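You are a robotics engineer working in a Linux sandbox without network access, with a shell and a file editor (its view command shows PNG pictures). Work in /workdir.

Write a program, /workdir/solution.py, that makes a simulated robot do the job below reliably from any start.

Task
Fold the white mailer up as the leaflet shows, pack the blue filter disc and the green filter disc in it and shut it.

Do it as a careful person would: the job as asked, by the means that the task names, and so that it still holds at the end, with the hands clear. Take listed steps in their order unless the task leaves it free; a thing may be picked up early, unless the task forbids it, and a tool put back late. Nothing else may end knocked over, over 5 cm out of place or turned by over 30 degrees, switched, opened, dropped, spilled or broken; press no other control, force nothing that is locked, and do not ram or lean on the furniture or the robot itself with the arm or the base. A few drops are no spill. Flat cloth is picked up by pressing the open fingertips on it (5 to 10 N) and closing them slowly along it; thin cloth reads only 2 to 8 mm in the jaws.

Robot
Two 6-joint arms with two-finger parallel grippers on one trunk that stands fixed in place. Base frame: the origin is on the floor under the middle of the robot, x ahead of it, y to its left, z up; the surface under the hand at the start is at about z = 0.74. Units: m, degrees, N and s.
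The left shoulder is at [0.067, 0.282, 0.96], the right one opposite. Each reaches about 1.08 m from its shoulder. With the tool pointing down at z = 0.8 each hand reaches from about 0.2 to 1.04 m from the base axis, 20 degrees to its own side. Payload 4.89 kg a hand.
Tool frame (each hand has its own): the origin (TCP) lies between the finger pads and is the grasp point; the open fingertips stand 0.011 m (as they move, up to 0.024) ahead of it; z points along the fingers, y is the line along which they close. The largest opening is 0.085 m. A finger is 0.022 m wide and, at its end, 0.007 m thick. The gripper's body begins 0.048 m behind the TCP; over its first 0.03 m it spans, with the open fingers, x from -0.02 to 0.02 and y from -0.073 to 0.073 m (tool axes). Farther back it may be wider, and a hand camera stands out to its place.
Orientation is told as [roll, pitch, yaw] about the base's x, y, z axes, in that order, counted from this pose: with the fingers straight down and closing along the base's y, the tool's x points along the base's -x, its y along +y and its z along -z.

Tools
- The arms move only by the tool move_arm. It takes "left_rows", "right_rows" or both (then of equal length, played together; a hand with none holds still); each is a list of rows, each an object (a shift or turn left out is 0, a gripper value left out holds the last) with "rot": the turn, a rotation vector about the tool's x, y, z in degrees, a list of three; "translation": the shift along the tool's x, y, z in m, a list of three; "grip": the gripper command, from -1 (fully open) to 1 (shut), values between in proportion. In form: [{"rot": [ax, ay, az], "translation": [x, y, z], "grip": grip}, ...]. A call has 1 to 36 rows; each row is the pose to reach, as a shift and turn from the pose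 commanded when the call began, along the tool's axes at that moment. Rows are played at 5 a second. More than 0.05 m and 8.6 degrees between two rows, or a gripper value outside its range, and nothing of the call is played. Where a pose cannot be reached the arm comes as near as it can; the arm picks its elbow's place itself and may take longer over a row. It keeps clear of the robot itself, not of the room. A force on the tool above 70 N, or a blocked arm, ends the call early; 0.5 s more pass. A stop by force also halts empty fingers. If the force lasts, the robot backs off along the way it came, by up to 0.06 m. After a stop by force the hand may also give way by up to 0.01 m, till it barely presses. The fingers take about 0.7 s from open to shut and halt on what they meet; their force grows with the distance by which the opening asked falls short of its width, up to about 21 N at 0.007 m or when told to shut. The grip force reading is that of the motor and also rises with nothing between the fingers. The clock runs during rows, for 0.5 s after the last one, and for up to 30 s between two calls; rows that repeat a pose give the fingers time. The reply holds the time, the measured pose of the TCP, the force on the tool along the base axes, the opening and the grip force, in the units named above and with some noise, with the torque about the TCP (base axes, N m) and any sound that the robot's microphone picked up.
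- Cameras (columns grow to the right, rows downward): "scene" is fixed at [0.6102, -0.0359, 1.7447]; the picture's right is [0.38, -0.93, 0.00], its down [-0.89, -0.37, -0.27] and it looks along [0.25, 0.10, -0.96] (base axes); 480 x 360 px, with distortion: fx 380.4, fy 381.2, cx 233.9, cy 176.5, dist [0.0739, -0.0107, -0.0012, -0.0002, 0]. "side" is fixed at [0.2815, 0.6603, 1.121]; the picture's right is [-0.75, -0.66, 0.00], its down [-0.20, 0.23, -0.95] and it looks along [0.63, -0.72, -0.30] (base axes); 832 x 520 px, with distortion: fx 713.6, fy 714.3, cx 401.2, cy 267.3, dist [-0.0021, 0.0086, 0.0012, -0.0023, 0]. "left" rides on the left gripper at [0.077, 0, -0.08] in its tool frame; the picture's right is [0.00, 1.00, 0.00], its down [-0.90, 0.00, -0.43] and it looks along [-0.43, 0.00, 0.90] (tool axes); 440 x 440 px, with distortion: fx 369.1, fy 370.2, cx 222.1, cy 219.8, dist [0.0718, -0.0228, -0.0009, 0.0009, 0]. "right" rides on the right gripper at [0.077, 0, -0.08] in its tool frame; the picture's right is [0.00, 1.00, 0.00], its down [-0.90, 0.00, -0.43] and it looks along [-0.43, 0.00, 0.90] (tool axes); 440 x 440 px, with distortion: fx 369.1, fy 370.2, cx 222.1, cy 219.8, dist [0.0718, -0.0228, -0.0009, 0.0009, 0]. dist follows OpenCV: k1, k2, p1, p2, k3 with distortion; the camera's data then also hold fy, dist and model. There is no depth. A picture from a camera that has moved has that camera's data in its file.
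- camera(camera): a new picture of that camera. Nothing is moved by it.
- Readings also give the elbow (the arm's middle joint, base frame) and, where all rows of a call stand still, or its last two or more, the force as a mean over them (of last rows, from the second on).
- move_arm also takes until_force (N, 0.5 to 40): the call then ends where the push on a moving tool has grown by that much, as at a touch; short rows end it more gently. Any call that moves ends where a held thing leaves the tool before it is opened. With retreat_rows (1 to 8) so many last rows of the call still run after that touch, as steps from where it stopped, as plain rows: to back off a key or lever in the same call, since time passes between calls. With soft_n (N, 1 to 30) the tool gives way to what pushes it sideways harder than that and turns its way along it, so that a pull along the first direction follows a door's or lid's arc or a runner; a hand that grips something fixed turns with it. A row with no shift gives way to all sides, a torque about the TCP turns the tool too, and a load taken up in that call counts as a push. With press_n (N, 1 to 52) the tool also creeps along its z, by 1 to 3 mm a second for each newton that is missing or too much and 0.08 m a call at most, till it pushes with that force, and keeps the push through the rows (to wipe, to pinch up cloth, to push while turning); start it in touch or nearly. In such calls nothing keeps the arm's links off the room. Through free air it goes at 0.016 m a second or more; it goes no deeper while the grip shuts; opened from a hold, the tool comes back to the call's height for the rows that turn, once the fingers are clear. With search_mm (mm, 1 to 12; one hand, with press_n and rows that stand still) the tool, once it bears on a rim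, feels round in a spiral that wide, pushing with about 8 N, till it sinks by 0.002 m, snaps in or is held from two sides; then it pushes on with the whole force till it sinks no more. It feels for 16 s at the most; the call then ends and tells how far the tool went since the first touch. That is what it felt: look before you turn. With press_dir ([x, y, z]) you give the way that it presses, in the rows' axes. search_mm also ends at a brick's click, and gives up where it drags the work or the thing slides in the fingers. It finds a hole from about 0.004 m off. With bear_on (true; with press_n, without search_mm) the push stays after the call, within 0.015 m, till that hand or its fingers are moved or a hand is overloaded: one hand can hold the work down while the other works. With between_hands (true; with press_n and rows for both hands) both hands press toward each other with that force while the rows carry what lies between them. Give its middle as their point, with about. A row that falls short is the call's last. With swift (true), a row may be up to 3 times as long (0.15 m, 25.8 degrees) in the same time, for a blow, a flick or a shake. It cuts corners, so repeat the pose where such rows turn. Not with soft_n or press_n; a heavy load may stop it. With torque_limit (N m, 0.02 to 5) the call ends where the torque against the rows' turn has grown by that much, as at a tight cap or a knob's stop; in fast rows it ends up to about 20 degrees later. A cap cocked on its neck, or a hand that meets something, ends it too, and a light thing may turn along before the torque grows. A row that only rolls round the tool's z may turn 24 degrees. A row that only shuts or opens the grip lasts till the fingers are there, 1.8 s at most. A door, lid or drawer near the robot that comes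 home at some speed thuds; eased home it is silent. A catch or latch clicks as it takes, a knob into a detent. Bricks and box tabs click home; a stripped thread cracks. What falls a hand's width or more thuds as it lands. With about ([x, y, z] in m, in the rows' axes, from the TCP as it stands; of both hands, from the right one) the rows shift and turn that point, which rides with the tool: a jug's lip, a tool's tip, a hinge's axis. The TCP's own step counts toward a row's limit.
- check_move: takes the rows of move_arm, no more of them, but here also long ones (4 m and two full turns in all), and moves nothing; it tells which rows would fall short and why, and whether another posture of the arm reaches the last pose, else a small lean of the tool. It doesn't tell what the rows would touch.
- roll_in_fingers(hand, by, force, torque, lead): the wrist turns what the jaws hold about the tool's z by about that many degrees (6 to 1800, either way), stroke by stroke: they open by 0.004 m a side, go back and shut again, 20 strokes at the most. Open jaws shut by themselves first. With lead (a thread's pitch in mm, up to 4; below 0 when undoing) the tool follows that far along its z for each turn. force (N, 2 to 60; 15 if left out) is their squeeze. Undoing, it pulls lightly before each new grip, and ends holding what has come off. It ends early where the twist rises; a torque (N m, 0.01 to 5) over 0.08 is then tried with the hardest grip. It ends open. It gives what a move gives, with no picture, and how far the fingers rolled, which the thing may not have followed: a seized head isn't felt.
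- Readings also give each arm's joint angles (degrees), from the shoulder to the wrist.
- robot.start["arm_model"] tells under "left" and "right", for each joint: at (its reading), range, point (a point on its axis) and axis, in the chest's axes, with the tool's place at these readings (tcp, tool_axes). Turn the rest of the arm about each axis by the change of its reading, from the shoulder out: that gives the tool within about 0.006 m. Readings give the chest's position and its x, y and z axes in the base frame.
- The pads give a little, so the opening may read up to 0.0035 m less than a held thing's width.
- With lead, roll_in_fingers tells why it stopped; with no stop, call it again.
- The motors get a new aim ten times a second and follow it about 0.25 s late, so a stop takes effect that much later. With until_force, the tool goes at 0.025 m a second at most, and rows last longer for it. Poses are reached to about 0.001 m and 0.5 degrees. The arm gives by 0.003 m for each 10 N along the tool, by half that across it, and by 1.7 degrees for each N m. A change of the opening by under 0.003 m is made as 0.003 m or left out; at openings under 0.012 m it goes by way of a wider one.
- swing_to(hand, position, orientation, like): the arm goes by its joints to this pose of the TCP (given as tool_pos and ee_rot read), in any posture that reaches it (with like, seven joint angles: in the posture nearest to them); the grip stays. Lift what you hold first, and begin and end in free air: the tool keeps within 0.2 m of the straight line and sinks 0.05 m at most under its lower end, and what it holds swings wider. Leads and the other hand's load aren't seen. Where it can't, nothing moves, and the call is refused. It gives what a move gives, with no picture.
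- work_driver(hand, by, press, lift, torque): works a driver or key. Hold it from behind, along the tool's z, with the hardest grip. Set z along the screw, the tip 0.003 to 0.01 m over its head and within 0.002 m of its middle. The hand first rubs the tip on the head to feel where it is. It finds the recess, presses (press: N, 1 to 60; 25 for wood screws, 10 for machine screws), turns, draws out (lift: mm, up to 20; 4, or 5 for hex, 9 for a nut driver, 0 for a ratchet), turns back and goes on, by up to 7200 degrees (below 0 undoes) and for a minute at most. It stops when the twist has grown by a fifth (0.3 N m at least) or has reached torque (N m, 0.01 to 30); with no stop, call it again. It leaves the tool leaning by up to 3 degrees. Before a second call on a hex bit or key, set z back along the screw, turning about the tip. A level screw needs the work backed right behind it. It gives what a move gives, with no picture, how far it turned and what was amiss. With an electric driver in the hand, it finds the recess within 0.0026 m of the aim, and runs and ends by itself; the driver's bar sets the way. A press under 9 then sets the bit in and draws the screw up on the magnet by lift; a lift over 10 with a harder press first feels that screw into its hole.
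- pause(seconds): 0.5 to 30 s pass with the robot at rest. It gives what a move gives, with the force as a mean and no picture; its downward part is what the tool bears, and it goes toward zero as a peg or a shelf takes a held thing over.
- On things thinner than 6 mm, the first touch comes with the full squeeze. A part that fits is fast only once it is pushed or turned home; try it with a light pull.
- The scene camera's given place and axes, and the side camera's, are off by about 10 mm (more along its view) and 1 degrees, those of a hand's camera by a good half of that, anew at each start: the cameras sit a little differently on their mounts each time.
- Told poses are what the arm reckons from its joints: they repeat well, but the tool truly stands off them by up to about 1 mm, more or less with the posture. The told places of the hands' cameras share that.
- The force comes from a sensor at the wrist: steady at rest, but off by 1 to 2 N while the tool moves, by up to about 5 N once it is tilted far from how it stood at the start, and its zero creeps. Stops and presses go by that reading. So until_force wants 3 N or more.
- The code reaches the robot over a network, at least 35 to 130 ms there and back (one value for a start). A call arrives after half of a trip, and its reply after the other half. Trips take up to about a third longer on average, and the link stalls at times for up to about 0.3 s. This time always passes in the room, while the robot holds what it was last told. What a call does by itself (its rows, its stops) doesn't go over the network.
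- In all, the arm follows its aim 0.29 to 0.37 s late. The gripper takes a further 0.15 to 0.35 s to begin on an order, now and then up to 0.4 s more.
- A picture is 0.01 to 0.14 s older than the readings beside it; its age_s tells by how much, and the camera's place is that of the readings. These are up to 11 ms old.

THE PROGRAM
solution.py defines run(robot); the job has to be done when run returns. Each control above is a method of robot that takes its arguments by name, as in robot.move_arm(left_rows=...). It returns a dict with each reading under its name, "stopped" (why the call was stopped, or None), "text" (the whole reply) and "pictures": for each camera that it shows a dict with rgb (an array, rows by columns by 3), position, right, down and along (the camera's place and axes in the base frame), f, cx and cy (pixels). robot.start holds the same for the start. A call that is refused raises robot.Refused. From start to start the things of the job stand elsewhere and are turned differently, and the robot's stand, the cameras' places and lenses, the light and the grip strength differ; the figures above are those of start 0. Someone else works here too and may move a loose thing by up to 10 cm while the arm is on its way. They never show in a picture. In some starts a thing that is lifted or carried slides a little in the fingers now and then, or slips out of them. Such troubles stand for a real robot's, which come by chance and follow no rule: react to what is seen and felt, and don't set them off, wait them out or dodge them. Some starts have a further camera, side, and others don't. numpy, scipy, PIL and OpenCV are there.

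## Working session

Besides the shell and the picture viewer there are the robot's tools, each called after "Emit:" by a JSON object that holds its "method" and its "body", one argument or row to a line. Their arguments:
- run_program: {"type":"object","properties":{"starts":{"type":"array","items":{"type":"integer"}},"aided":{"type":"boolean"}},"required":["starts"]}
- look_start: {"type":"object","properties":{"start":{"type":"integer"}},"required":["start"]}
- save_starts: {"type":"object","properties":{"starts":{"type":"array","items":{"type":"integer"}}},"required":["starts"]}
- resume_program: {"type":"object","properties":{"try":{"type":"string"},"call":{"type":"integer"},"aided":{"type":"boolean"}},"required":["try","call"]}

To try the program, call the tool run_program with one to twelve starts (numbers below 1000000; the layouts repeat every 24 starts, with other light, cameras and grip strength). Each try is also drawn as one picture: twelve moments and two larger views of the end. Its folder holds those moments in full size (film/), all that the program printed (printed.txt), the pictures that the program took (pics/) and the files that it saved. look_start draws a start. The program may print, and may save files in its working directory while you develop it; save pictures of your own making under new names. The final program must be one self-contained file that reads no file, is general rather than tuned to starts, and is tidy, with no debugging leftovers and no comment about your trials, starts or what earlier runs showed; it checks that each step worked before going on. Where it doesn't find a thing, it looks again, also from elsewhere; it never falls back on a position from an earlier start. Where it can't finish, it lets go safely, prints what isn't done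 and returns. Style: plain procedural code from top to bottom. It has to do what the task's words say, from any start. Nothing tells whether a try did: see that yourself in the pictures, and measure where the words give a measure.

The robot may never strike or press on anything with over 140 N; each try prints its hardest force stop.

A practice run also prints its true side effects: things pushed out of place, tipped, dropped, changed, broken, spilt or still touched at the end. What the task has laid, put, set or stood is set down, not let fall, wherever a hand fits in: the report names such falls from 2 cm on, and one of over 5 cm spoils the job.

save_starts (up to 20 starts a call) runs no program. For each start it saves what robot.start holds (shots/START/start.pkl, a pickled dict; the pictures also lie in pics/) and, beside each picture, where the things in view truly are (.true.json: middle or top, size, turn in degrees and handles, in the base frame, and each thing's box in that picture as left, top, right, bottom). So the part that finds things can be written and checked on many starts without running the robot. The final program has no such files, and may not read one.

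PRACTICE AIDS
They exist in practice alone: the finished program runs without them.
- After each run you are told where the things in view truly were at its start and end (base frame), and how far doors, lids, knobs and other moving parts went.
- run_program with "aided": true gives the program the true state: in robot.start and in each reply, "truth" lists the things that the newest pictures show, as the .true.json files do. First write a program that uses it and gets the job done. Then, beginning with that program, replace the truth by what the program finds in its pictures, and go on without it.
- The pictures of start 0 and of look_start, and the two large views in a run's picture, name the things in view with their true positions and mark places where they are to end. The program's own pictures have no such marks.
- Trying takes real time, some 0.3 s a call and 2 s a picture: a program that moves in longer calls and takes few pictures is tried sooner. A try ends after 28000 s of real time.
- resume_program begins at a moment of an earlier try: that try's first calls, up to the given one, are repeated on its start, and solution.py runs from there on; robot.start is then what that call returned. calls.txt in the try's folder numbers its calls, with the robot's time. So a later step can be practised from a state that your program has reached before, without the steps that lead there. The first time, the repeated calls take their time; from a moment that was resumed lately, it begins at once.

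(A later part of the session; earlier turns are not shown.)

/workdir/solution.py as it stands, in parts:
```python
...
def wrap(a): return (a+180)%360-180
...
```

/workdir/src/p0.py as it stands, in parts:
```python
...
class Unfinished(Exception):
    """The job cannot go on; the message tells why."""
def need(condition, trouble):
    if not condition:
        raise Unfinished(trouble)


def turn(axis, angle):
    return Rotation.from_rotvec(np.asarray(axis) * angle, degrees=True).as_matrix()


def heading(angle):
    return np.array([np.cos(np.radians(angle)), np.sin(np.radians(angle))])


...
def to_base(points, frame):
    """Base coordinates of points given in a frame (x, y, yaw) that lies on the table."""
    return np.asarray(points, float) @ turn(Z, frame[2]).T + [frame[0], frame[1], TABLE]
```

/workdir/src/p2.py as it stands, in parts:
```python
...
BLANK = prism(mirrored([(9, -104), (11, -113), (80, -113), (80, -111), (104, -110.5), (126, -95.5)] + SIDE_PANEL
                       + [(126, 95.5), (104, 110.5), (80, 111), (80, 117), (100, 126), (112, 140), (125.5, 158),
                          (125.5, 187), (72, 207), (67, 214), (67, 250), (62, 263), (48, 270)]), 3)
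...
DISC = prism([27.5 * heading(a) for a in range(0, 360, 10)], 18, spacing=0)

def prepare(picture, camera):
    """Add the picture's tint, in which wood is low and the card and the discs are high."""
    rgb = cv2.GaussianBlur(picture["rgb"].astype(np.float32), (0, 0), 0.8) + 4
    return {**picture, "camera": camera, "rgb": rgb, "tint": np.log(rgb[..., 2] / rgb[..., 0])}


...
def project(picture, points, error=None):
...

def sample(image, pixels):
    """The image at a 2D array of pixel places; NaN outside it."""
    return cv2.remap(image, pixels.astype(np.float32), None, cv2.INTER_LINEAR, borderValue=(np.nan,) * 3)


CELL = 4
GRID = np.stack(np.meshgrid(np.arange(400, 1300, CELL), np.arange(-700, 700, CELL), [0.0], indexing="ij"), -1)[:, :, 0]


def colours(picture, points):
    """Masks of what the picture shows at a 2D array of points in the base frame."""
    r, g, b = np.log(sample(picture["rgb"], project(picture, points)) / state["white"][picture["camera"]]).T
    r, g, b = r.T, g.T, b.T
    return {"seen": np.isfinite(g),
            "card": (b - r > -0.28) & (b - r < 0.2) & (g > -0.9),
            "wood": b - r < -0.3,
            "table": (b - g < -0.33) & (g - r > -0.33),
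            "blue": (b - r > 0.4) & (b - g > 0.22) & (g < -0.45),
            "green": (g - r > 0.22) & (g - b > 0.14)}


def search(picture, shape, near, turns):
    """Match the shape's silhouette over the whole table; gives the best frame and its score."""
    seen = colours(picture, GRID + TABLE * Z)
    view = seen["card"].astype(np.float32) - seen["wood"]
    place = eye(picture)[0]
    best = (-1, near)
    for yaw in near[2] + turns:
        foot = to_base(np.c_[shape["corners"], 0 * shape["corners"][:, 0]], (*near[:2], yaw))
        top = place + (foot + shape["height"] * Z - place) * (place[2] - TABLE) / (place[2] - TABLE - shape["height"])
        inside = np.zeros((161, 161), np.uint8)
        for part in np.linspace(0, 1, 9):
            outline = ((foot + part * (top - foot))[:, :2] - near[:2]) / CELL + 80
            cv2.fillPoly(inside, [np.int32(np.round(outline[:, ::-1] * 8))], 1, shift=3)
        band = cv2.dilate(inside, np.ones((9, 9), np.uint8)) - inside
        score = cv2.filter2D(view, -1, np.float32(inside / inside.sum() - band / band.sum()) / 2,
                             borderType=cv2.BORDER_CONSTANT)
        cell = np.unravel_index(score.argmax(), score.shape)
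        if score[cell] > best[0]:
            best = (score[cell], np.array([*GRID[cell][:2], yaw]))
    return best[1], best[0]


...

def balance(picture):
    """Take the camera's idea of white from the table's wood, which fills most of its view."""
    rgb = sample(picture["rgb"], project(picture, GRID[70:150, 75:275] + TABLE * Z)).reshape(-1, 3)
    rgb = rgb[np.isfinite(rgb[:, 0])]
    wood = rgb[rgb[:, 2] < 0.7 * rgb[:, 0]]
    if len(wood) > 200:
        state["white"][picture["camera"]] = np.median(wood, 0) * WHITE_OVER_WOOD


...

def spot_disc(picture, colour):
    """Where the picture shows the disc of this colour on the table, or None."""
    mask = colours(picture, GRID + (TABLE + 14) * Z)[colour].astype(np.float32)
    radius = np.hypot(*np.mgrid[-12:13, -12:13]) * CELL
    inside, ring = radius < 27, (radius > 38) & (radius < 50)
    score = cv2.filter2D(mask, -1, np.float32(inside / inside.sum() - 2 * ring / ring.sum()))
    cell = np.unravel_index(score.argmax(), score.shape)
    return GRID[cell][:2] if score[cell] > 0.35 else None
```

View /workdir/pics/a.png

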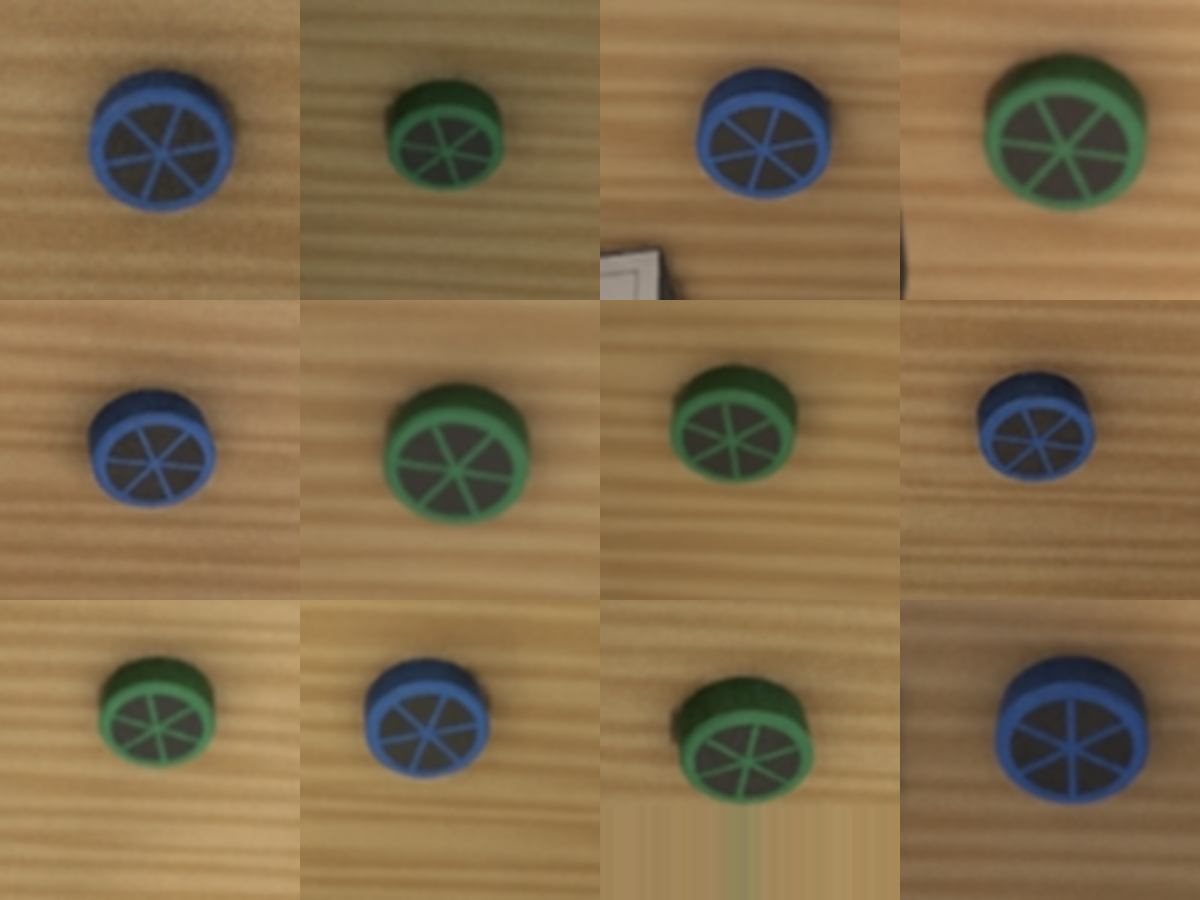

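```bash
cd /workdir/src; cat > p1.py <<'EOF'
# ---------------------------------------------------------------- moving

DOWN = np.diag([-1.0, 1.0, -1.0])
SHOULDER = {LEFT: np.array([60, 420]), RIGHT: np.array([60, -420])}
ARM_REACH = 915


def reading(hand, name):
    return state["reply"][NAME[hand] + "_" + name]


def measured(hand):
    axes = Rotation.from_euler("xyz", reading(hand, "ee_rot"), degrees=True).as_matrix() @ DOWN
    return 1000 * np.array(reading(hand, "tool_pos"), float), axes


def force(hand):
    return np.array(reading(hand, "wrist_force"), float)


def width(hand):
    return 1000 * reading(hand, "gripper_width")


def between(start, axes):
    return Rotation.from_matrix(start.T @ axes).as_rotvec(degrees=True)


def subdivide(paths, step):
    """Cut the hands' paths into equally many rows, none longer than step or than a row may turn."""
    rows = {hand: [] for hand in paths}
    for i in range(max(map(len, paths.values()))):
        legs = {}
        for hand, path in paths.items():
            start = rows[hand][-1] if rows[hand] else state["aim"][hand]
            place, axes, gap = path[min(i, len(path) - 1)]
            legs[hand] = (start, place - start[0], between(start[1], axes), gap)
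        size = max(max(np.linalg.norm(leg[1]) / step, np.linalg.norm(leg[2]) / 8.4) for leg in legs.values())
        count = max(1, int(np.ceil(size - 0.01)))
        for hand, (start, shift, spin, gap) in legs.items():
            rows[hand] += [(start[0] + shift * k / count, start[1] @ turn(spin, k / count), gap)
                           for k in range(1, count + 1)]
    return rows


def play(paths, step=40, **options):
    """Move hands through poses (place, axes, gap or None); tells whether a touch ended the move."""
    rows = subdivide(paths, step)
    call = {}
    for hand in rows:
        start, start_axes = state["aim"][hand]
        call[NAME[hand] + "_rows"] = [
            {"translation": (start_axes.T @ (place - start) / 1000).tolist(), "rot": between(start_axes, axes).tolist(),
             **({} if gap is None else {"grip": float(1 - 2 * min(gap, OPEN) / OPEN)})}
            for place, axes, gap in rows[hand][:36]]
    reply = state["reply"] = state["robot"].move_arm(**call, **options)
    state["clicked"] |= "click" in str(reply.get("heard"))
    stopped, short = reply["stopped"], False
    for hand in rows:
        wanted, reached = rows[hand][:36][-1][:2], measured(hand)
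        miss = np.linalg.norm(wanted[0] - reached[0])
        plain = not stopped and "press_n" not in options
        loaded = plain and miss > 1.5 and np.linalg.norm(force(hand)) > 8
        short |= plain and not loaded and (miss > 20 or np.linalg.norm(between(wanted[1], reached[1])) > 6)
        state["aim"][hand] = wanted if loaded else reached
    if stopped and "left the tool" in stopped:
        done = max(0, int(stopped.split("row ")[1].split()[0]) - 2)
    elif stopped:
        need("until_force" in options, "a hand was stopped: " + stopped)
        return True
    else:
        need(not short, "a hand could not reach its place")
        done = 36
    rest = {hand: rows[hand][done:] for hand in rows}
    return all(rest.values()) and play(rest, 48, **options)


def lean(camera, angle=0, toward=0):
    """Tool axes: fingers down, the camera toward one heading, the hand leaning toward another."""
    return turn(np.cross(Z, [*heading(toward), 0]), angle) @ turn(Z, camera + 180) @ DOWN


def at(x, y, z, axes, gap=0, offset=(0, 0, 0)):
    """The pose that puts the middle of the fingertips, offset along the tool's axes, at a point."""
    ahead = np.sqrt(57.5 ** 2 - (gap / 2 - 5.7) ** 2) - 33
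    return np.array([x, y, z]) - axes @ (offset + ahead * Z), axes, gap


def in_frame(frame, pose):
    return to_base(pose[0], frame), turn(Z, frame[2]) @ pose[1], pose[2]


def on_table(pose):
    return in_frame((0, 0, 0), pose)


def on_mailer(hand, pose):
    """A pose written for the left hand in the mailer's frame, as this hand takes it."""
    mirror = np.diag([-hand, 1, 1])
    return in_frame(state["frame"], (mirror @ pose[0], mirror @ pose[1] @ np.diag([1, -hand, 1]), pose[2]))


def work(hand, *poses, **options):
    return play({hand: [on_mailer(hand, pose) for pose in poses]}, **options)


def shift(hand, by, gap=None, **options):
    """Move a hand from where it is by a vector of the base frame."""
    place, axes = state["aim"][hand]
    return play({hand: [(place + by, axes, gap)]}, **options)


def grip(hand, gap, rows=2):
    play({hand: [(*state["aim"][hand], gap)] * rows})


def bear_down(hand, newtons):
    """Press straight down and keep pressing while the other hand works."""
    place, axes = state["aim"][hand]
    play({hand: [(place, axes, None)] * 7}, press_n=newtons, bear_on=True, press_dir=(axes.T @ -Z).tolist())
    need(force(hand)[2] > newtons / 2, "the mailer could not be held down")


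def spare_reach(hand, pose):
    wrist = pose[0] - 242 * pose[1][:, 2]
    return ARM_REACH - np.linalg.norm(wrist[:2] - SHOULDER[hand])


EOF
python - <<'EOF'
s=open('p2.py').read()
a=s.index('def prepare'); b=s.index('def eye')
s=s[:a]+'''CELL = 4
GRID = np.stack(np.meshgrid(np.arange(400, 1300, CELL), np.arange(-700, 700, CELL), [0.0], indexing="ij"), -1)[:, :, 0]
CARD_OVER_WOOD = np.array([1.17, 1.40, 1.92])


def snap(camera):
    """A new picture, scaled by the table's wood so that white card reads about 1 in each colour."""
    picture = {**state["robot"].camera(camera=camera)["pictures"][camera], "camera": camera}
    rgb = cv2.GaussianBlur(picture["rgb"].astype(np.float32), (0, 0), 0.8) + 4
    table = sample(rgb, project(picture, GRID[70:150, 60:290] + TABLE * Z)).reshape(-1, 3)
    wood = table[table[:, 2] < 0.72 * table[:, 0]]
    if len(wood) > 200:
        state["white"][camera] = np.median(wood, 0) * CARD_OVER_WOOD
    return {**picture, "rgb": np.float32(rgb / state["white"][camera])}


'''+s[b:]
a=s.index('CELL = 4',s.index('def sample')); b=s.index('def search')
s=s[:a]+'''def colours(picture, points):
    """Masks of what the picture shows at a 2D array of points in the base frame."""
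    r, g, b = np.moveaxis(np.log(sample(picture["rgb"], project(picture, points))), -1, 0)
    return {"card": (b - r > -0.22) & (b - r < 0.2) & (g > -0.8),
            "wood": b - r < -0.26,
            "table": (b - g < -0.25) & (g - r > -0.24),
            "blue": (b - r > 0.25) & (b - g > 0.14) & (g < -0.45),
            "green": (g - r > 0.1) & (g - b > 0.08) & (g < -0.3)}


'''+s[b:]
a=s.index('def balance'); 
s=s[:a]+'''def spot_disc(picture, colour):
    """Where the picture shows the disc of this colour lying on the table, or None."""
    mask = np.float32(colours(picture, GRID + (TABLE + 14) * Z)[colour])
    radius = np.hypot(*np.mgrid[-12:13, -12:13]) * CELL
    inside, ring = radius < 29, (radius > 40) & (radius < 50)
    score = cv2.filter2D(mask, -1, np.float32(inside / inside.sum() - 2 * ring / ring.sum()))
    for _ in range(4):
        cell = np.unravel_index(score.argmax(), score.shape)
        if score[cell] < 0.15:
            break
        frame, count, doubt = fit([picture], DISC, GRID[cell], (10, 5, 3))
        if count >= 16 and doubt < 2:
            return frame[:2]
        score[np.linalg.norm(GRID - GRID[cell], axis=-1) < 50] = 0
    return None


'''
open('p2.py','w').write(s)
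EOF
cat > p3.py <<'EOF'
# ---------------------------------------------------------------- finding things

HAND_FOR = {"blue": LEFT, "green": RIGHT}


def survey_pose(hand, x, y, camera=180, height=340):
    return on_table(at(min(x, 790), y, height, lean(camera), OPEN))


def rough_blank(pictures):
    """The flat blank's frame from the picture that matches it best, or None."""
    matches = [(*search(p, BLANK, np.array([800.0, 0, 0]), np.arange(-180, 180, 4)), p) for p in pictures]
    frame, score, picture = max(matches, key=lambda match: match[1])
    return fit([picture], BLANK, frame)[0] if score > 0.5 else None


def survey():
    """Find the blank and the table's edge, and learn from the blank how the cameras sit."""
    for spread in (0, 350, 150):
        if spread:
            play({hand: [survey_pose(hand, 620, -hand * spread, height=400)] for hand in NAME})
        frame = rough_blank([snap("scene")] + [snap(name) for name in NAME.values() if spread])
        if frame is not None:
            break
    need(frame is not None, "the mailer was not found")
    x, y, _ = to_base(CENTROID, frame)
    pictures = []
    for back, side, swivel in ((110, 150, 0), (20, 160, 85)):
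        play({hand: [survey_pose(hand, x - back, y - hand * side, 180 + hand * swivel)] for hand in NAME})
        pictures += [snap(name) for name in NAME.values()]
    pictures.append(snap("scene"))
    state["frame"], count, _ = fit(pictures, BLANK, frame, (30, 14, 7, 4, 3), calibrate=True)
    views = [colours(p, GRID[:, 75:275] + TABLE * Z) for p in pictures]
    table, wood = (sum(view[kind].sum(1) for view in views) for kind in ("table", "wood"))
    state["edge"] = GRID[np.argmax(np.convolve(table > 0.5 * wood, np.ones(10), "valid") == 10), 0, 0]
    return count > 400


def feel_edge():
    """Measure the table's edge by touching it beside the blank."""
    y = to_base(CENTROID, state["frame"])[1] + 300
    axes, rim = lean(180, 20, 180), np.array([-11, 0, 0])

    def probe(x, z):
        return on_table(at(x, y, z, axes, 0, rim))

    for x in state["edge"] - np.array([35, 70, 105]):
        play({LEFT: [probe(x, 120), probe(x, 20)]})
        if not play({LEFT: [probe(x, -12)]}, step=5, until_force=10):
            break
    for _ in range(4):
        play({LEFT: [probe(x + 150, -12)]}, step=5, until_force=6)
        before = force(LEFT)[0]
        shift(LEFT, 4 * X)
        felt = before - force(LEFT)[0] > 4
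        if felt:
            break
    state["edge"] = x + measured(LEFT)[0][0] - probe(x, -12)[0][0]
    shift(LEFT, -20 * X)
    shift(LEFT, 160 * Z)
    need(felt, "the table's edge was not found")


def find_disc(colour):
    """Where a disc lies: seen from the fixed camera or else from its hand, over several places."""
    hand = HAND_FOR[colour]
    place = spot_disc(snap("scene"), colour)
    for x, y in ((700, -hand * 300), (790, -hand * 150), (600, -hand * 400), (790, -hand * 400), (700, hand * 100)):
        if place is None:
            shift(hand, max(0, TABLE + 320 - state["aim"][hand][0][2]) * Z)
            stand_by(-hand)
            play({hand: [survey_pose(hand, x, y)]})
            place = spot_disc(snap(NAME[hand]), colour)
        if place is None:
            place = spot_disc(snap("scene"), colour)
    need(place is not None, "the %s disc was not found" % colour)
    return place


def stand_by(*hands):
    """Take hands up and out to their own sides."""
    play({hand: [(np.maximum(state["aim"][hand][0], (TABLE + 260) * Z - 9999 * Y), state["aim"][hand][1], None),
                 survey_pose(hand, state["edge"] + 20, 50 - hand * 360, height=280)] for hand in hands})


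# ---------------------------------------------------------------- handling the discs

def disc_pose(place, z, tilt, gap):
    return on_table(at(*place, z, lean(180, tilt, 180), gap))


def holds_disc(hand):
    return 48 < width(hand) < 59


def pick_disc(colour, tilt):
    """Take a disc by its rim, the hand leaning back by at least tilt; tells whether it is held."""
    hand, place = HAND_FOR[colour], find_disc(colour)
    for height in (170, 55, 55, 55):
        while spare_reach(hand, disc_pose(place, 7, tilt, OPEN)) < 5 and tilt < 45:
            tilt += 3
        play({hand: [disc_pose(place - [(height - 7) * np.tan(np.radians(tilt)), 0], height, tilt, OPEN)]})
        seen = spot_disc(snap(NAME[hand]), colour)
        if seen is None:
            return False
        moved, place = np.linalg.norm(seen - place), seen
        if height < 100 and moved < 6:
            break
    play({hand: [disc_pose(place, 26, tilt, OPEN)]})
    if not play({hand: [disc_pose(place, 7, tilt, OPEN)]}, step=5, until_force=10):
        play({hand: [(*disc_pose(place, 7, tilt, 55)[:2], gap) for gap in (60, 0, 0)]})
    shift(hand, 22 * Z)
    return holds_disc(hand)


def set_down(hand, pose):
    """Lower a held disc until it stands, then open the fingers just clear of it."""
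    for _ in range(3):
        play({hand: [(pose[0] - 3 * Z, pose[1], None)]}, step=4, until_force=5)
        if measured(hand)[0][2] < pose[0][2] + 4:
            break
    held = holds_disc(hand)
    shift(hand, Z)
    grip(hand, 61, 3)
    return held


# ---------------------------------------------------------------- laying the blank at the edge

CENTROID = np.array([0, 53.0, 0])
NOOKS = {"front": (134.0, -60.5, -45), "back": (134.0, 60.5, 45), "flap": (73.6, 213.5, 35)}
NOOK_PAIRS = [((side, "front"), (-side, kind)) for side in NAME for kind in ("back", "flap")]
FREE_DEPTH = 420


def work_frame(inset=28):
    return np.array([state["edge"] + inset, 70.0, -90.0])


def nook_pose(hand, nook, frame, away=0, z=None):
    """The open hand with one finger's pad in a hollow corner of the blank, or a way off it."""
    side, kind = nook
    x, y, facing = NOOKS[kind]
    facing = facing if side == RIGHT else 180 - facing
    spot = np.array([side * x, y]) + away * heading(facing)
    if z is None:
        z = -0.3 - np.clip(state["edge"] - to_base([*spot, 0], frame)[0] - 16, 0, 5)
    return in_frame(frame, at(*spot, z, lean(facing - 90 * hand, 6, facing), OPEN, (0, -hand * OPEN / 2, 0)))


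def stroke_frames(start, spin):
    """Frames along which the blank slides to a free place, turns there and, if square, goes on."""
    goal = work_frame()
    square = abs(wrap(start[2] + spin - goal[2])) < 0.01
    first, last = to_base(CENTROID, start)[:2], to_base(CENTROID, goal)[:2]
    middle = last + [2 * abs(spin), 0] if square and abs(spin) < 20 else last + [54, 0]
    stops = [[*first, start[2]], [*middle, start[2]], [*middle, start[2] + spin]] + [[*last, start[2] + spin]] * square
    frames = [np.array(start)]
    for a, b in zip(np.array(stops), np.array(stops[1:])):
        for x, y, yaw in np.linspace(a, b, int(max(np.linalg.norm(b[:2] - a[:2]) / 15, abs(b[2] - a[2]) / 5)) + 2)[1:]:
            frames.append(np.array([*to_base(-CENTROID, (x, y, yaw))[:2], yaw]))
    return frames


def plan_stroke(start):
    """The corners for the two hands, and the frames, that turn the blank farthest toward square."""
    plans = []
    for pair in NOOK_PAIRS:
        nooks = dict(zip(NAME, sorted(pair, key=lambda nook: -nook_pose(LEFT, nook, start)[0][1])))
        for part in np.linspace(1, 0, 13):
            frames, spare = stroke_frames(start, part * wrap(work_frame()[2] - start[2])), np.inf
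            for i, frame in list(enumerate(frames))[::-1][::3] + [(0, start)]:
                left, right = (nook_pose(hand, nooks[hand], frame, 6 if i else 20) for hand in NAME)
                depths = np.array([left[0][0], right[0][0]]) - state["edge"]
                spare = min(spare, spare_reach(LEFT, left), spare_reach(RIGHT, right), left[0][1] - right[0][1] - 130,
                            depths.min() + 50, FREE_DEPTH - 50 - depths.max())
            plans.append((100 * part + min(spare, 4) + 3 * min(spare, 0), nooks, frames))
            if spare > 4:
                break
    return max(plans, key=lambda plan: plan[0])[1:]


def swept_points():
    """Points of the table that the blank and the hands pass over in laying and folding it."""
    points, frame = [], state["frame"]
    for _ in range(4):
        nooks, frames = plan_stroke(frame)
        for frame in frames:
            points.append(to_base(BLANK["points"][::3], frame))
            for hand, nook in nooks.items():
                place, axes, _ = nook_pose(hand, nook, frame, 20)
                points.append(place + np.outer([-55, -25, 0, 25, 55], axes[:, 1]))
        if np.allclose(frame[:2], work_frame()[:2]):
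            break
    folding = [(x, y, 0) for x in range(-260, 261, 20) for y in range(-20, 290 if x < 80 else 170, 20)]
    return np.vstack(points + [to_base(folding, work_frame())])[:, :2]


def clear_disc(colour):
    """Set a disc aside, if it lies where the blank or the hands will pass."""
    hand, swept = HAND_FOR[colour], swept_points()

    def room(place):
        return np.linalg.norm(swept - place, axis=1).min() - 27.5

    for _ in range(5):
        place = find_disc(colour)
        if room(place) > 15:
            return
        spots = [np.array([state["edge"] + x, 50 - hand * y]) for x in range(120, 341, 20) for y in range(300, 441, 20)]
        spots = [spot for spot in spots if spare_reach(hand, disc_pose(spot, 7, 12, OPEN)) > 5]
        spot = max(spots, key=lambda spot: min(room(spot), 45) - 0.05 * np.linalg.norm(spot - place))
        stand_by(-hand)
        if pick_disc(colour, 12):
            axes = state["aim"][hand][1]
            pose = on_table(at(*spot, 7, axes, 55))
            play({hand: [(pose[0] + 22 * Z, axes, None)]}, step=30)
            set_down(hand, pose)
        shift(hand, 40 * Z)
        stand_by(hand)
    raise Unfinished("the %s disc could not be set aside" % colour)


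def locate_blank():
    """Update the flat blank's frame; searches the whole table if it is not where it was."""
    for _ in range(2):
        pictures = [snap(name) for name in ("scene", *NAME.values())]
        frame, count, doubt = fit(pictures, BLANK, state["frame"])
        if count < 150 and (rough := rough_blank(pictures)) is not None:
            frame, count, doubt = fit(pictures, BLANK, rough)
        if count >= 150:
            state["frame"] = frame
            return
        stand_by(*NAME)
    raise Unfinished("the mailer was lost from sight")


def stroke():
    """Hold the blank between a finger of each hand and slide it, unless it has just been moved."""
    nooks, frames = plan_stroke(state["frame"])
    play({hand: [nook_pose(hand, nook, frames[0], 24, 90)] for hand, nook in nooks.items()})
    play({hand: [nook_pose(hand, nook, frames[0], 24, 30)] for hand, nook in nooks.items()})
    locate_blank()
    if not near(state["frame"], frames[0], 6, 3):
        play({hand: [nook_pose(hand, nook, frames[0], 24, 90)] for hand, nook in nooks.items()})
        return
    play({hand: [nook_pose(hand, nook, frames[0], away) for away in (24, 16, 9, 4)]
          + [nook_pose(hand, nook, frame) for frame in frames + frames[-1:] * 2]
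          for hand, nook in nooks.items()}, step=16)
    state["frame"] = frames[-1]
    play({hand: [nook_pose(hand, nook, frames[-1], *off) for off in ((5,), (8, 25), (12, 150))]
          for hand, nook in nooks.items()})
    locate_blank()


def near(frame, other, distance, angle):
    return np.linalg.norm(frame[:2] - other[:2]) < distance and abs(wrap(frame[2] - other[2])) < angle


def lay_blank():
    for _ in range(8):
        for colour in HAND_FOR:
            clear_disc(colour)
        stroke()
        if near(state["frame"], work_frame(), 4, 1.5):
            return
    raise Unfinished("the blank could not be laid at the table's edge")


EOF
cat > p9.py <<'EOF'
def begin(robot):
    cameras = ("scene", *NAME.values())
    state.update(robot=robot, reply=robot.start, clicked=False, mount={name: np.zeros(6) for name in cameras},
                 white={name: np.array([185.0, 178.0, 166.0]) for name in cameras})
    state["aim"] = {hand: measured(hand) for hand in NAME}


def run(robot):
    begin(robot)
    survey()
    mark('survey')
    feel_edge()
    mark('edge')
    lay_blank()
    mark('laid')
EOF
cat > shim.py <<'EOF'


# ======== development shim ========
import sys as _sys, time as _time, pickle as _pickle, traceback as _tb
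np.set_printoptions(precision=1, suppress=True, linewidth=220)
_T = {}
def log(*a):
    if state.get('echo'): print(*a)
    else: print(*a, file=open('log.txt', 'a'))
def _inM(p):
    f = state.get('frame', np.zeros(3)); return turn(Z, f[2]).T @ (np.array(p) - [f[0], f[1], TABLE])
def _take(r):
    T = {t['name'].replace('white mailer ', '').replace('white ', ''): t for t in r.get('truth', [])}
    if T: _T.clear(); _T.update(T)
    return T
def _true_frame():
    m = _T.get('mailer')
    if not m: return None
    A = [(0, 0)]; B = [m['centre'][:2]]; a = np.radians(m['yaw'])
    for n, v in {'left outer wall': (-83.2, 0), 'right outer wall': (83.2, 0), 'front wall': (0, -51.5), 'back wall': (0, 51.5)}.items():
        if n in _T: A.append(v); B.append(_T[n]['pivot'][:2])
    for s, n in ((-1, 'left'), (1, 'right')):
        if n + ' wall top' in _T and abs(_T.get(n + ' outer wall', {'now': 9})['now']) < 3:
            A.append((146.3 * s, 0)); B.append(_T[n + ' wall top']['pivot'][:2])
            if n + ' inner wall' in _T: A.append((153 * s, 0)); B.append(_T[n + ' inner wall']['pivot'][:2])
    A = np.array(A, float); B = np.array(B) * 1000
    if len(A) > 3:
        a0 = A - A.mean(0); b0 = B - B.mean(0); a = np.arctan2((a0[:, 0] * b0[:, 1] - a0[:, 1] * b0[:, 0]).sum(), (a0 * b0).sum())
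    return np.array([*(B - A @ turn(Z, np.degrees(a))[:2, :2].T).mean(0), np.degrees(a)])
def _status():
    f = _true_frame(); s = ''
    if f is not None and 'frame' in state:
        s = 'off %.1f %.1f %.1f t%d ' % (*_inM([*f[:2], 0])[:2], wrap(f[2] - state['frame'][2]), _T['mailer']['tilt'])
    s += ' '.join('%s=%.0f' % (''.join(w[0] for w in n.split()).upper(), t['now']) for n, t in sorted(_T.items()) if 'now' in t and abs(t['now']) > 1.5)
    for c in ('blue', 'green'):
        t = _T.get(c + ' filter disc')
        if t:
            p = np.round(np.array(t['centre']) * 1000)
            if np.abs(p - state.get('_' + c, 0)).max() > 1.5: s += ' %s:%d,%d,%d t%s' % (c, *(p - TABLE * Z), t.get('tilt')); state['_' + c] = p
    return s
def _caller():
    f = _sys._getframe(2)
    while f.f_code.co_name in ('play', 'work', 'shift', 'grip', 'bear_down', 'snap', '<listcomp>', '<dictcomp>', '<lambda>', 'move_arm', 'camera'): f = f.f_back
    return '%s:%d' % (f.f_code.co_name, f.f_lineno)
def mark(tag):
    log('==', tag, state.get('frame'), 'edge', state.get('edge'), _status())
    _pickle.dump({k: v for k, v in state.items() if k not in ('robot', 'reply')}, open('state_%d.pkl' % state['robot'].n, 'wb'))
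class _Spy:
    def __init__(s, r): s.r = r; s.start = r.start; s.Refused = r.Refused; s.n = 0; _take(r.start)
    def camera(s, camera):
        r = s.r.camera(camera=camera); s.n += 1; _take(r); return r
    def __getattr__(s, k): return getattr(s.r, k)
    def move_arm(s, **k):
        r = s.r.move_arm(**k); s.n += 1; _take(r); state['reply'] = r; out = []
        for h in NAME:
            if NAME[h] + '_rows' in k:
                p, R = measured(h); w = width(h); p = _inM(p + R[:, 2] * (np.sqrt(57.5 ** 2 - (w / 2 - 5.7) ** 2) - 33))
                out.append('%s[%.0f %.0f %.0f] F[%.0f %.0f %.0f] w%.1f' % (NAME[h][0].upper(), *p, *(turn(Z, state.get('frame', [0, 0, 0])[2]).T @ force(h)), w))
        extra = [l[:110] for l in r['text'].split('\n') if l and not l.startswith(('time', 'left_', 'right_', 'chest', 'left joints', 'right joints', 'stops so'))]
        hits = getattr(s.r, 'hits', None) if state.get('echo') else None
        log('%d %s t%.0f' % (s.n, _caller(), r['time']), *out, '|', _status(), extra or '', {'/'.join(k): float(v) for k, v in hits.items()} if hits else '')
        if state.get('echo'): s.r.hits = {}; s.r.snap(_caller())
        return r
_fit, _begin, _run, _spot = fit, begin, run, spot_disc
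def fit(pictures, shape, frame, *a, **k):
    t = _time.time(); r = _fit(pictures, shape, frame, *a, **k)
    if shape is not DISC:
        f = _true_frame(); e = '' if f is None else 'err %.1f %.1f %.2f' % (*(r[0] - f)[:2], wrap(r[0][2] - f[2]))
        log('   fit', _caller(), r[0], r[1], '%.2f' % r[2], e, '%.1fs' % (_time.time() - t), *([v for v in state['mount'].values()] if k.get('calibrate') else []))
    return r
def spot_disc(picture, colour):
    r = _spot(picture, colour); t = _T.get(colour + ' filter disc')
    log('   disc', colour, picture['camera'], r, 'err', None if r is None or not t else r - 1000 * np.array(t['centre'][:2])); return r
def begin(robot): _begin(_Spy(robot))
def run(robot):
    try: _run(robot)
    except Exception: log(_tb.format_exc()); print(_tb.format_exc()[-400:])
EOF
cat > build.sh <<'EOF'
#!/bin/bash
cd /workdir/src
if [ "$1" = final ]; then cat p[0-9].py > ../solution.py; else cat p[0-9].py shim.py $@ > ../solution.py; fi
python -m py_compile ../solution.py
EOF
chmod +x build.sh; ./build.sh; python -c "import sys; print(sys.version)"
cat > /workdir/dev/v1.py <<'EOF'
import pickle,json,sys,time
for f in ('p0','p1','p2','p3'): exec(open(f'/workdir/src/{f}.py').read())
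np.set_printoptions(precision=1,suppress=True,linewidth=200)
class Fake:
    def camera(s,camera): return st
for i in map(int,sys.argv[1:]):
    st=pickle.load(open(f'/workdir/shots/{i}/start.pkl','rb')); t=json.load(open(f'/workdir/shots/{i}/pics/000_scene.true.json')); T={x['name']:x for x in t['things']}
    state['mount']={c:np.zeros(6) for c in ('scene','left','right')}; state['white']={c:np.array([170,170,160.]) for c in state['mount']}; state['robot']=Fake()
    p=snap('scene'); g=rough_blank([p]); m=T['white mailer']; tr=np.array([*np.array(m['centre'][:2])*1000,m['yaw']])
    D=[spot_disc(snap(cam),c) for c in ('blue','green') for cam in ('scene',NAME[HAND_FOR[c]])]
    D=[None if a is None else np.round(a-1000*np.array(T.get(c+' filter disc',{'centre':[0,0]})['centre'][:2])) for a,c in zip(D,('blue','blue','green','green'))]
    v=colours(p,GRID[:,75:275]+TABLE*Z); table,wood=v['table'].sum(1),v['wood'].sum(1)
    state['edge']=GRID[np.argmax(np.convolve(table>.5*wood,np.ones(10),'valid')==10),0,0]; state['frame']=tr
    t0=time.time(); sw=swept_points(); f=tr; pl=[]
    for k in range(4):
        n,fr=plan_stroke(f); pl.append((''.join('%+d%s'%(a,b[:2]) for a,b in n.values()),round(fr[-1][2]-f[2]))); f=fr[-1]
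        if near(f,work_frame(),1,1): break
    e=g-tr; e[2]=wrap(e[2]); print(i,e,*D,state['edge'],[round(np.linalg.norm(sw-1000*np.array(T[c+' filter disc']['centre'][:2]),axis=1).min()-27.5) for c in ('blue','green')],round(sw[:,0].max()-state['edge']),pl,'%.1f'%(time.time()-t0))
EOF
python /workdir/dev/v1.py $(seq 0 23)
```

```text
3.13.15 (main, Aug  5 2026, 12:25:43) [GCC 15.3.0]Traceback (most recent call last):
  File "/workdir/dev/v1.py", line 14, in <module>
    t0=time.time(); sw=swept_points(); f=tr; pl=[]
                       ~~~~~~~~~~~~^^
  File "<string>", line 187, in swept_points
  File "<string>", line 171, in plan_stroke
  File "<string>", line 157, in stroke_frames
TypeError: can't multiply sequence by non-int of type 'numpy.bool'
```

```bash
cd /workdir/src; python - <<'EOF'
s=open('p3.py').read()
s=s.replace("""    stops = [[*first, start[2]], [*middle, start[2]], [*middle, start[2] + spin]] + [[*last, start[2] + spin]] * square
""","""    stops = [[*first, start[2]], [*middle, start[2]], [*middle, start[2] + spin]]
    if square:
        stops.append([*last, start[2] + spin])
""")
open('p3.py','w').write(s)
EOF
python /workdir/dev/v1.py $(seq 0 23)
```

```text
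0 [14.  12.3  1.5] [14. 21.] [2. 4.] [26. 13.] None 640.0 [-15, 102] 364 [('-1fr+1ba', 38)] 0.1
1 [ 4.8 11.5 -0.1] [ 5. 12.] [-1.  4.] [ 6. 11.] [0. 5.] 576.0 [3, 83] 435 [('-1fr+1ba', 27)] 0.0
2 [-2.3  3.1  0.3] [-2. 10.] [8. 2.] [0. 2.] [10.  1.] 568.0 [-4, 40] 429 [('+1fl-1fr', -92), ('-1ba+1fr', -65)] 0.3
3 [ 2.9 -2.7  0.5] [-1. -3.] None [5. 1.] None 644.0 [10, 148] 356 [('-1fr+1ba', 52)] 0.1
4 [11.6 -5.4  0.3] [ 8. -6.] [ 6. -1.] [17. -8.] None 632.0 [-18, 157] 371 [('-1fr+1ba', -3)] 0.1
5 [0.9 1.9 0.2] [ 1. -1.] [-4. -6.] [0. 4.] None 628.0 [-26, 69] 384 [('+1fl-1fr', -49), ('-1ba+1fr', -68)] 0.3
6 [-1.9  9.8 -0.2] [-4.  5.] [ 1. -1.] [-2. 13.] [8. 1.] 572.0 [-24, 79] 419 [('-1fr+1ba', 37)] 0.1
7 [-3.  15.2  0.2] [-2. 19.] None [-0. 13.] None 568.0 [-25, 124] 426 [('-1fr+1ba', -26)] 0.1
8 [-9.1  6.2  0.4] [-7.  7.] [-5. -3.] [-10.   7.] None 616.0 [-20, 87] 378 [('-1fr+1ba', 9)] 0.0
9 [ 4.5 -1.2 -0.4] [11.  3.] [10.  6.] [ 9. -9.] [ 8. -5.] 580.0 [-2, 150] 413 [('-1fr+1ba', 53)] 0.1
10 [10.4  9.3 -0.6] [17.  8.] None [9. 9.] None 580.0 [23, 39] 402 [('+1fl-1fr', -63), ('-1ba+1fr', -63)] 0.2
11 [ 0.8 12.7  0.4] [ 1. 14.] [-12.  -3.] [1. 9.] [ 5. -5.] 620.0 [-22, 64] 423 [('-1fr+1ba', -9)] 0.1
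12 [16.2 -1.4  0. ] [18.  2.] [ 0. -6.] [15. -3.] None 636.0 [-24, 49] 357 [('-1ba+1fr', -42)] 0.1
13 [-0.2  2.5 -0.4] [4. 2.] None [-3.  1.] None 572.0 [10, 68] 454 [('-1ba+1fr', -40)] 0.1
14 [-0.2  3.1  0.3] [-4.  4.] [-8.  5.] [ 2. -1.] [ 2. -2.] 568.0 [-24, 59] 402 [('+1ba-1fr', 15), ('+1fr-1fl', 94), ('-1fr+1ba', 67)] 0.5
15 [-10.6  23.    1.4] [-14.  23.] None [-4. 24.] [ 7. -5.] 564.0 [-16, 14] 464 [('+1fr-1fl', 23), ('-1fr+1ba', 68)] 0.3
16 [-2.6 -7.8  0.4] [-2.  0.] [ 4. -3.] [ 0. -8.] [11. -4.] 620.0 [-18, 53] 382 [('+1fl-1fr', -72), ('-1ba+1fr', -72)] 0.3
17 [16.1  2.7  0.7] [14.  4.] None [19.  3.] None 584.0 [-3, 59] 435 [('-1fr+1ba', 4)] 0.1
18 [ 2.8 -3.1 -0.3] [ 4. -3.] [ 2. -6.] [ 3. -5.] None 576.0 [-26, 83] 435 [('-1fr+1ba', -6)] 0.1
19 [-3.9  7.8 -1.2] [2. 9.] [ 8. -7.] [-7.  6.] None 620.0 [29, 35] 395 [('+1fl-1fr', -49), ('-1ba+1fr', -68)] 0.2
20 [11.7 -9.9 -0.8] [ 13. -10.] [-2.  8.] [ 11. -11.] None 684.0 [-24, 81] 364 [('+1fl-1fr', -99), ('-1ba+1fr', -71)] 0.3
21 [-10.8 -17.2  -0.1] [-11. -18.] [ 2. -4.] [ -7. -15.] None 560.0 [6, -19] 440 [('-1ba+1fr', -49)] 0.1
22 [5.7 1.5 0.3] [12.  7.] [-5. -4.] [18. -5.] None 632.0 [-16, 38] 353 [('-1fr+1ba', -12)] 0.1
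23 [  1.4 -19.9   0.2] [  3. -21.] [-5. -3.] [  2. -23.] [17. -2.] 624.0 [-24, 160] 393 [('+1fr-1fl', 45), ('-1fr+1ba', 62)] 0.2
```

```bash
cd /workdir/src; python - <<'EOF'
s=open('p3.py').read()
a=s.index('    views = [colours(p, GRID[:, 75:275]'); b=s.index('    return count > 400')
s=s[:a]+s[b:]
s=s.replace('"""Find the blank and the table\'s edge, and learn from the blank how the cameras sit."""','"""Find the blank, and learn from several views of it how the cameras sit on their mounts."""')
s=s.replace('for x in state["edge"] - np.array([35, 70, 105]):','for x in (520, 480, 440):').replace('probe(x + 150, -12)','probe(x + 250, -12)')
open('p3.py','w').write(s)
s=open('p2.py').read()
s=s.replace('''            "table": (b - g < -0.25) & (g - r > -0.24),\n''','')
open('p2.py','w').write(s)
EOF
./build.sh
```

```text
(no output)
```

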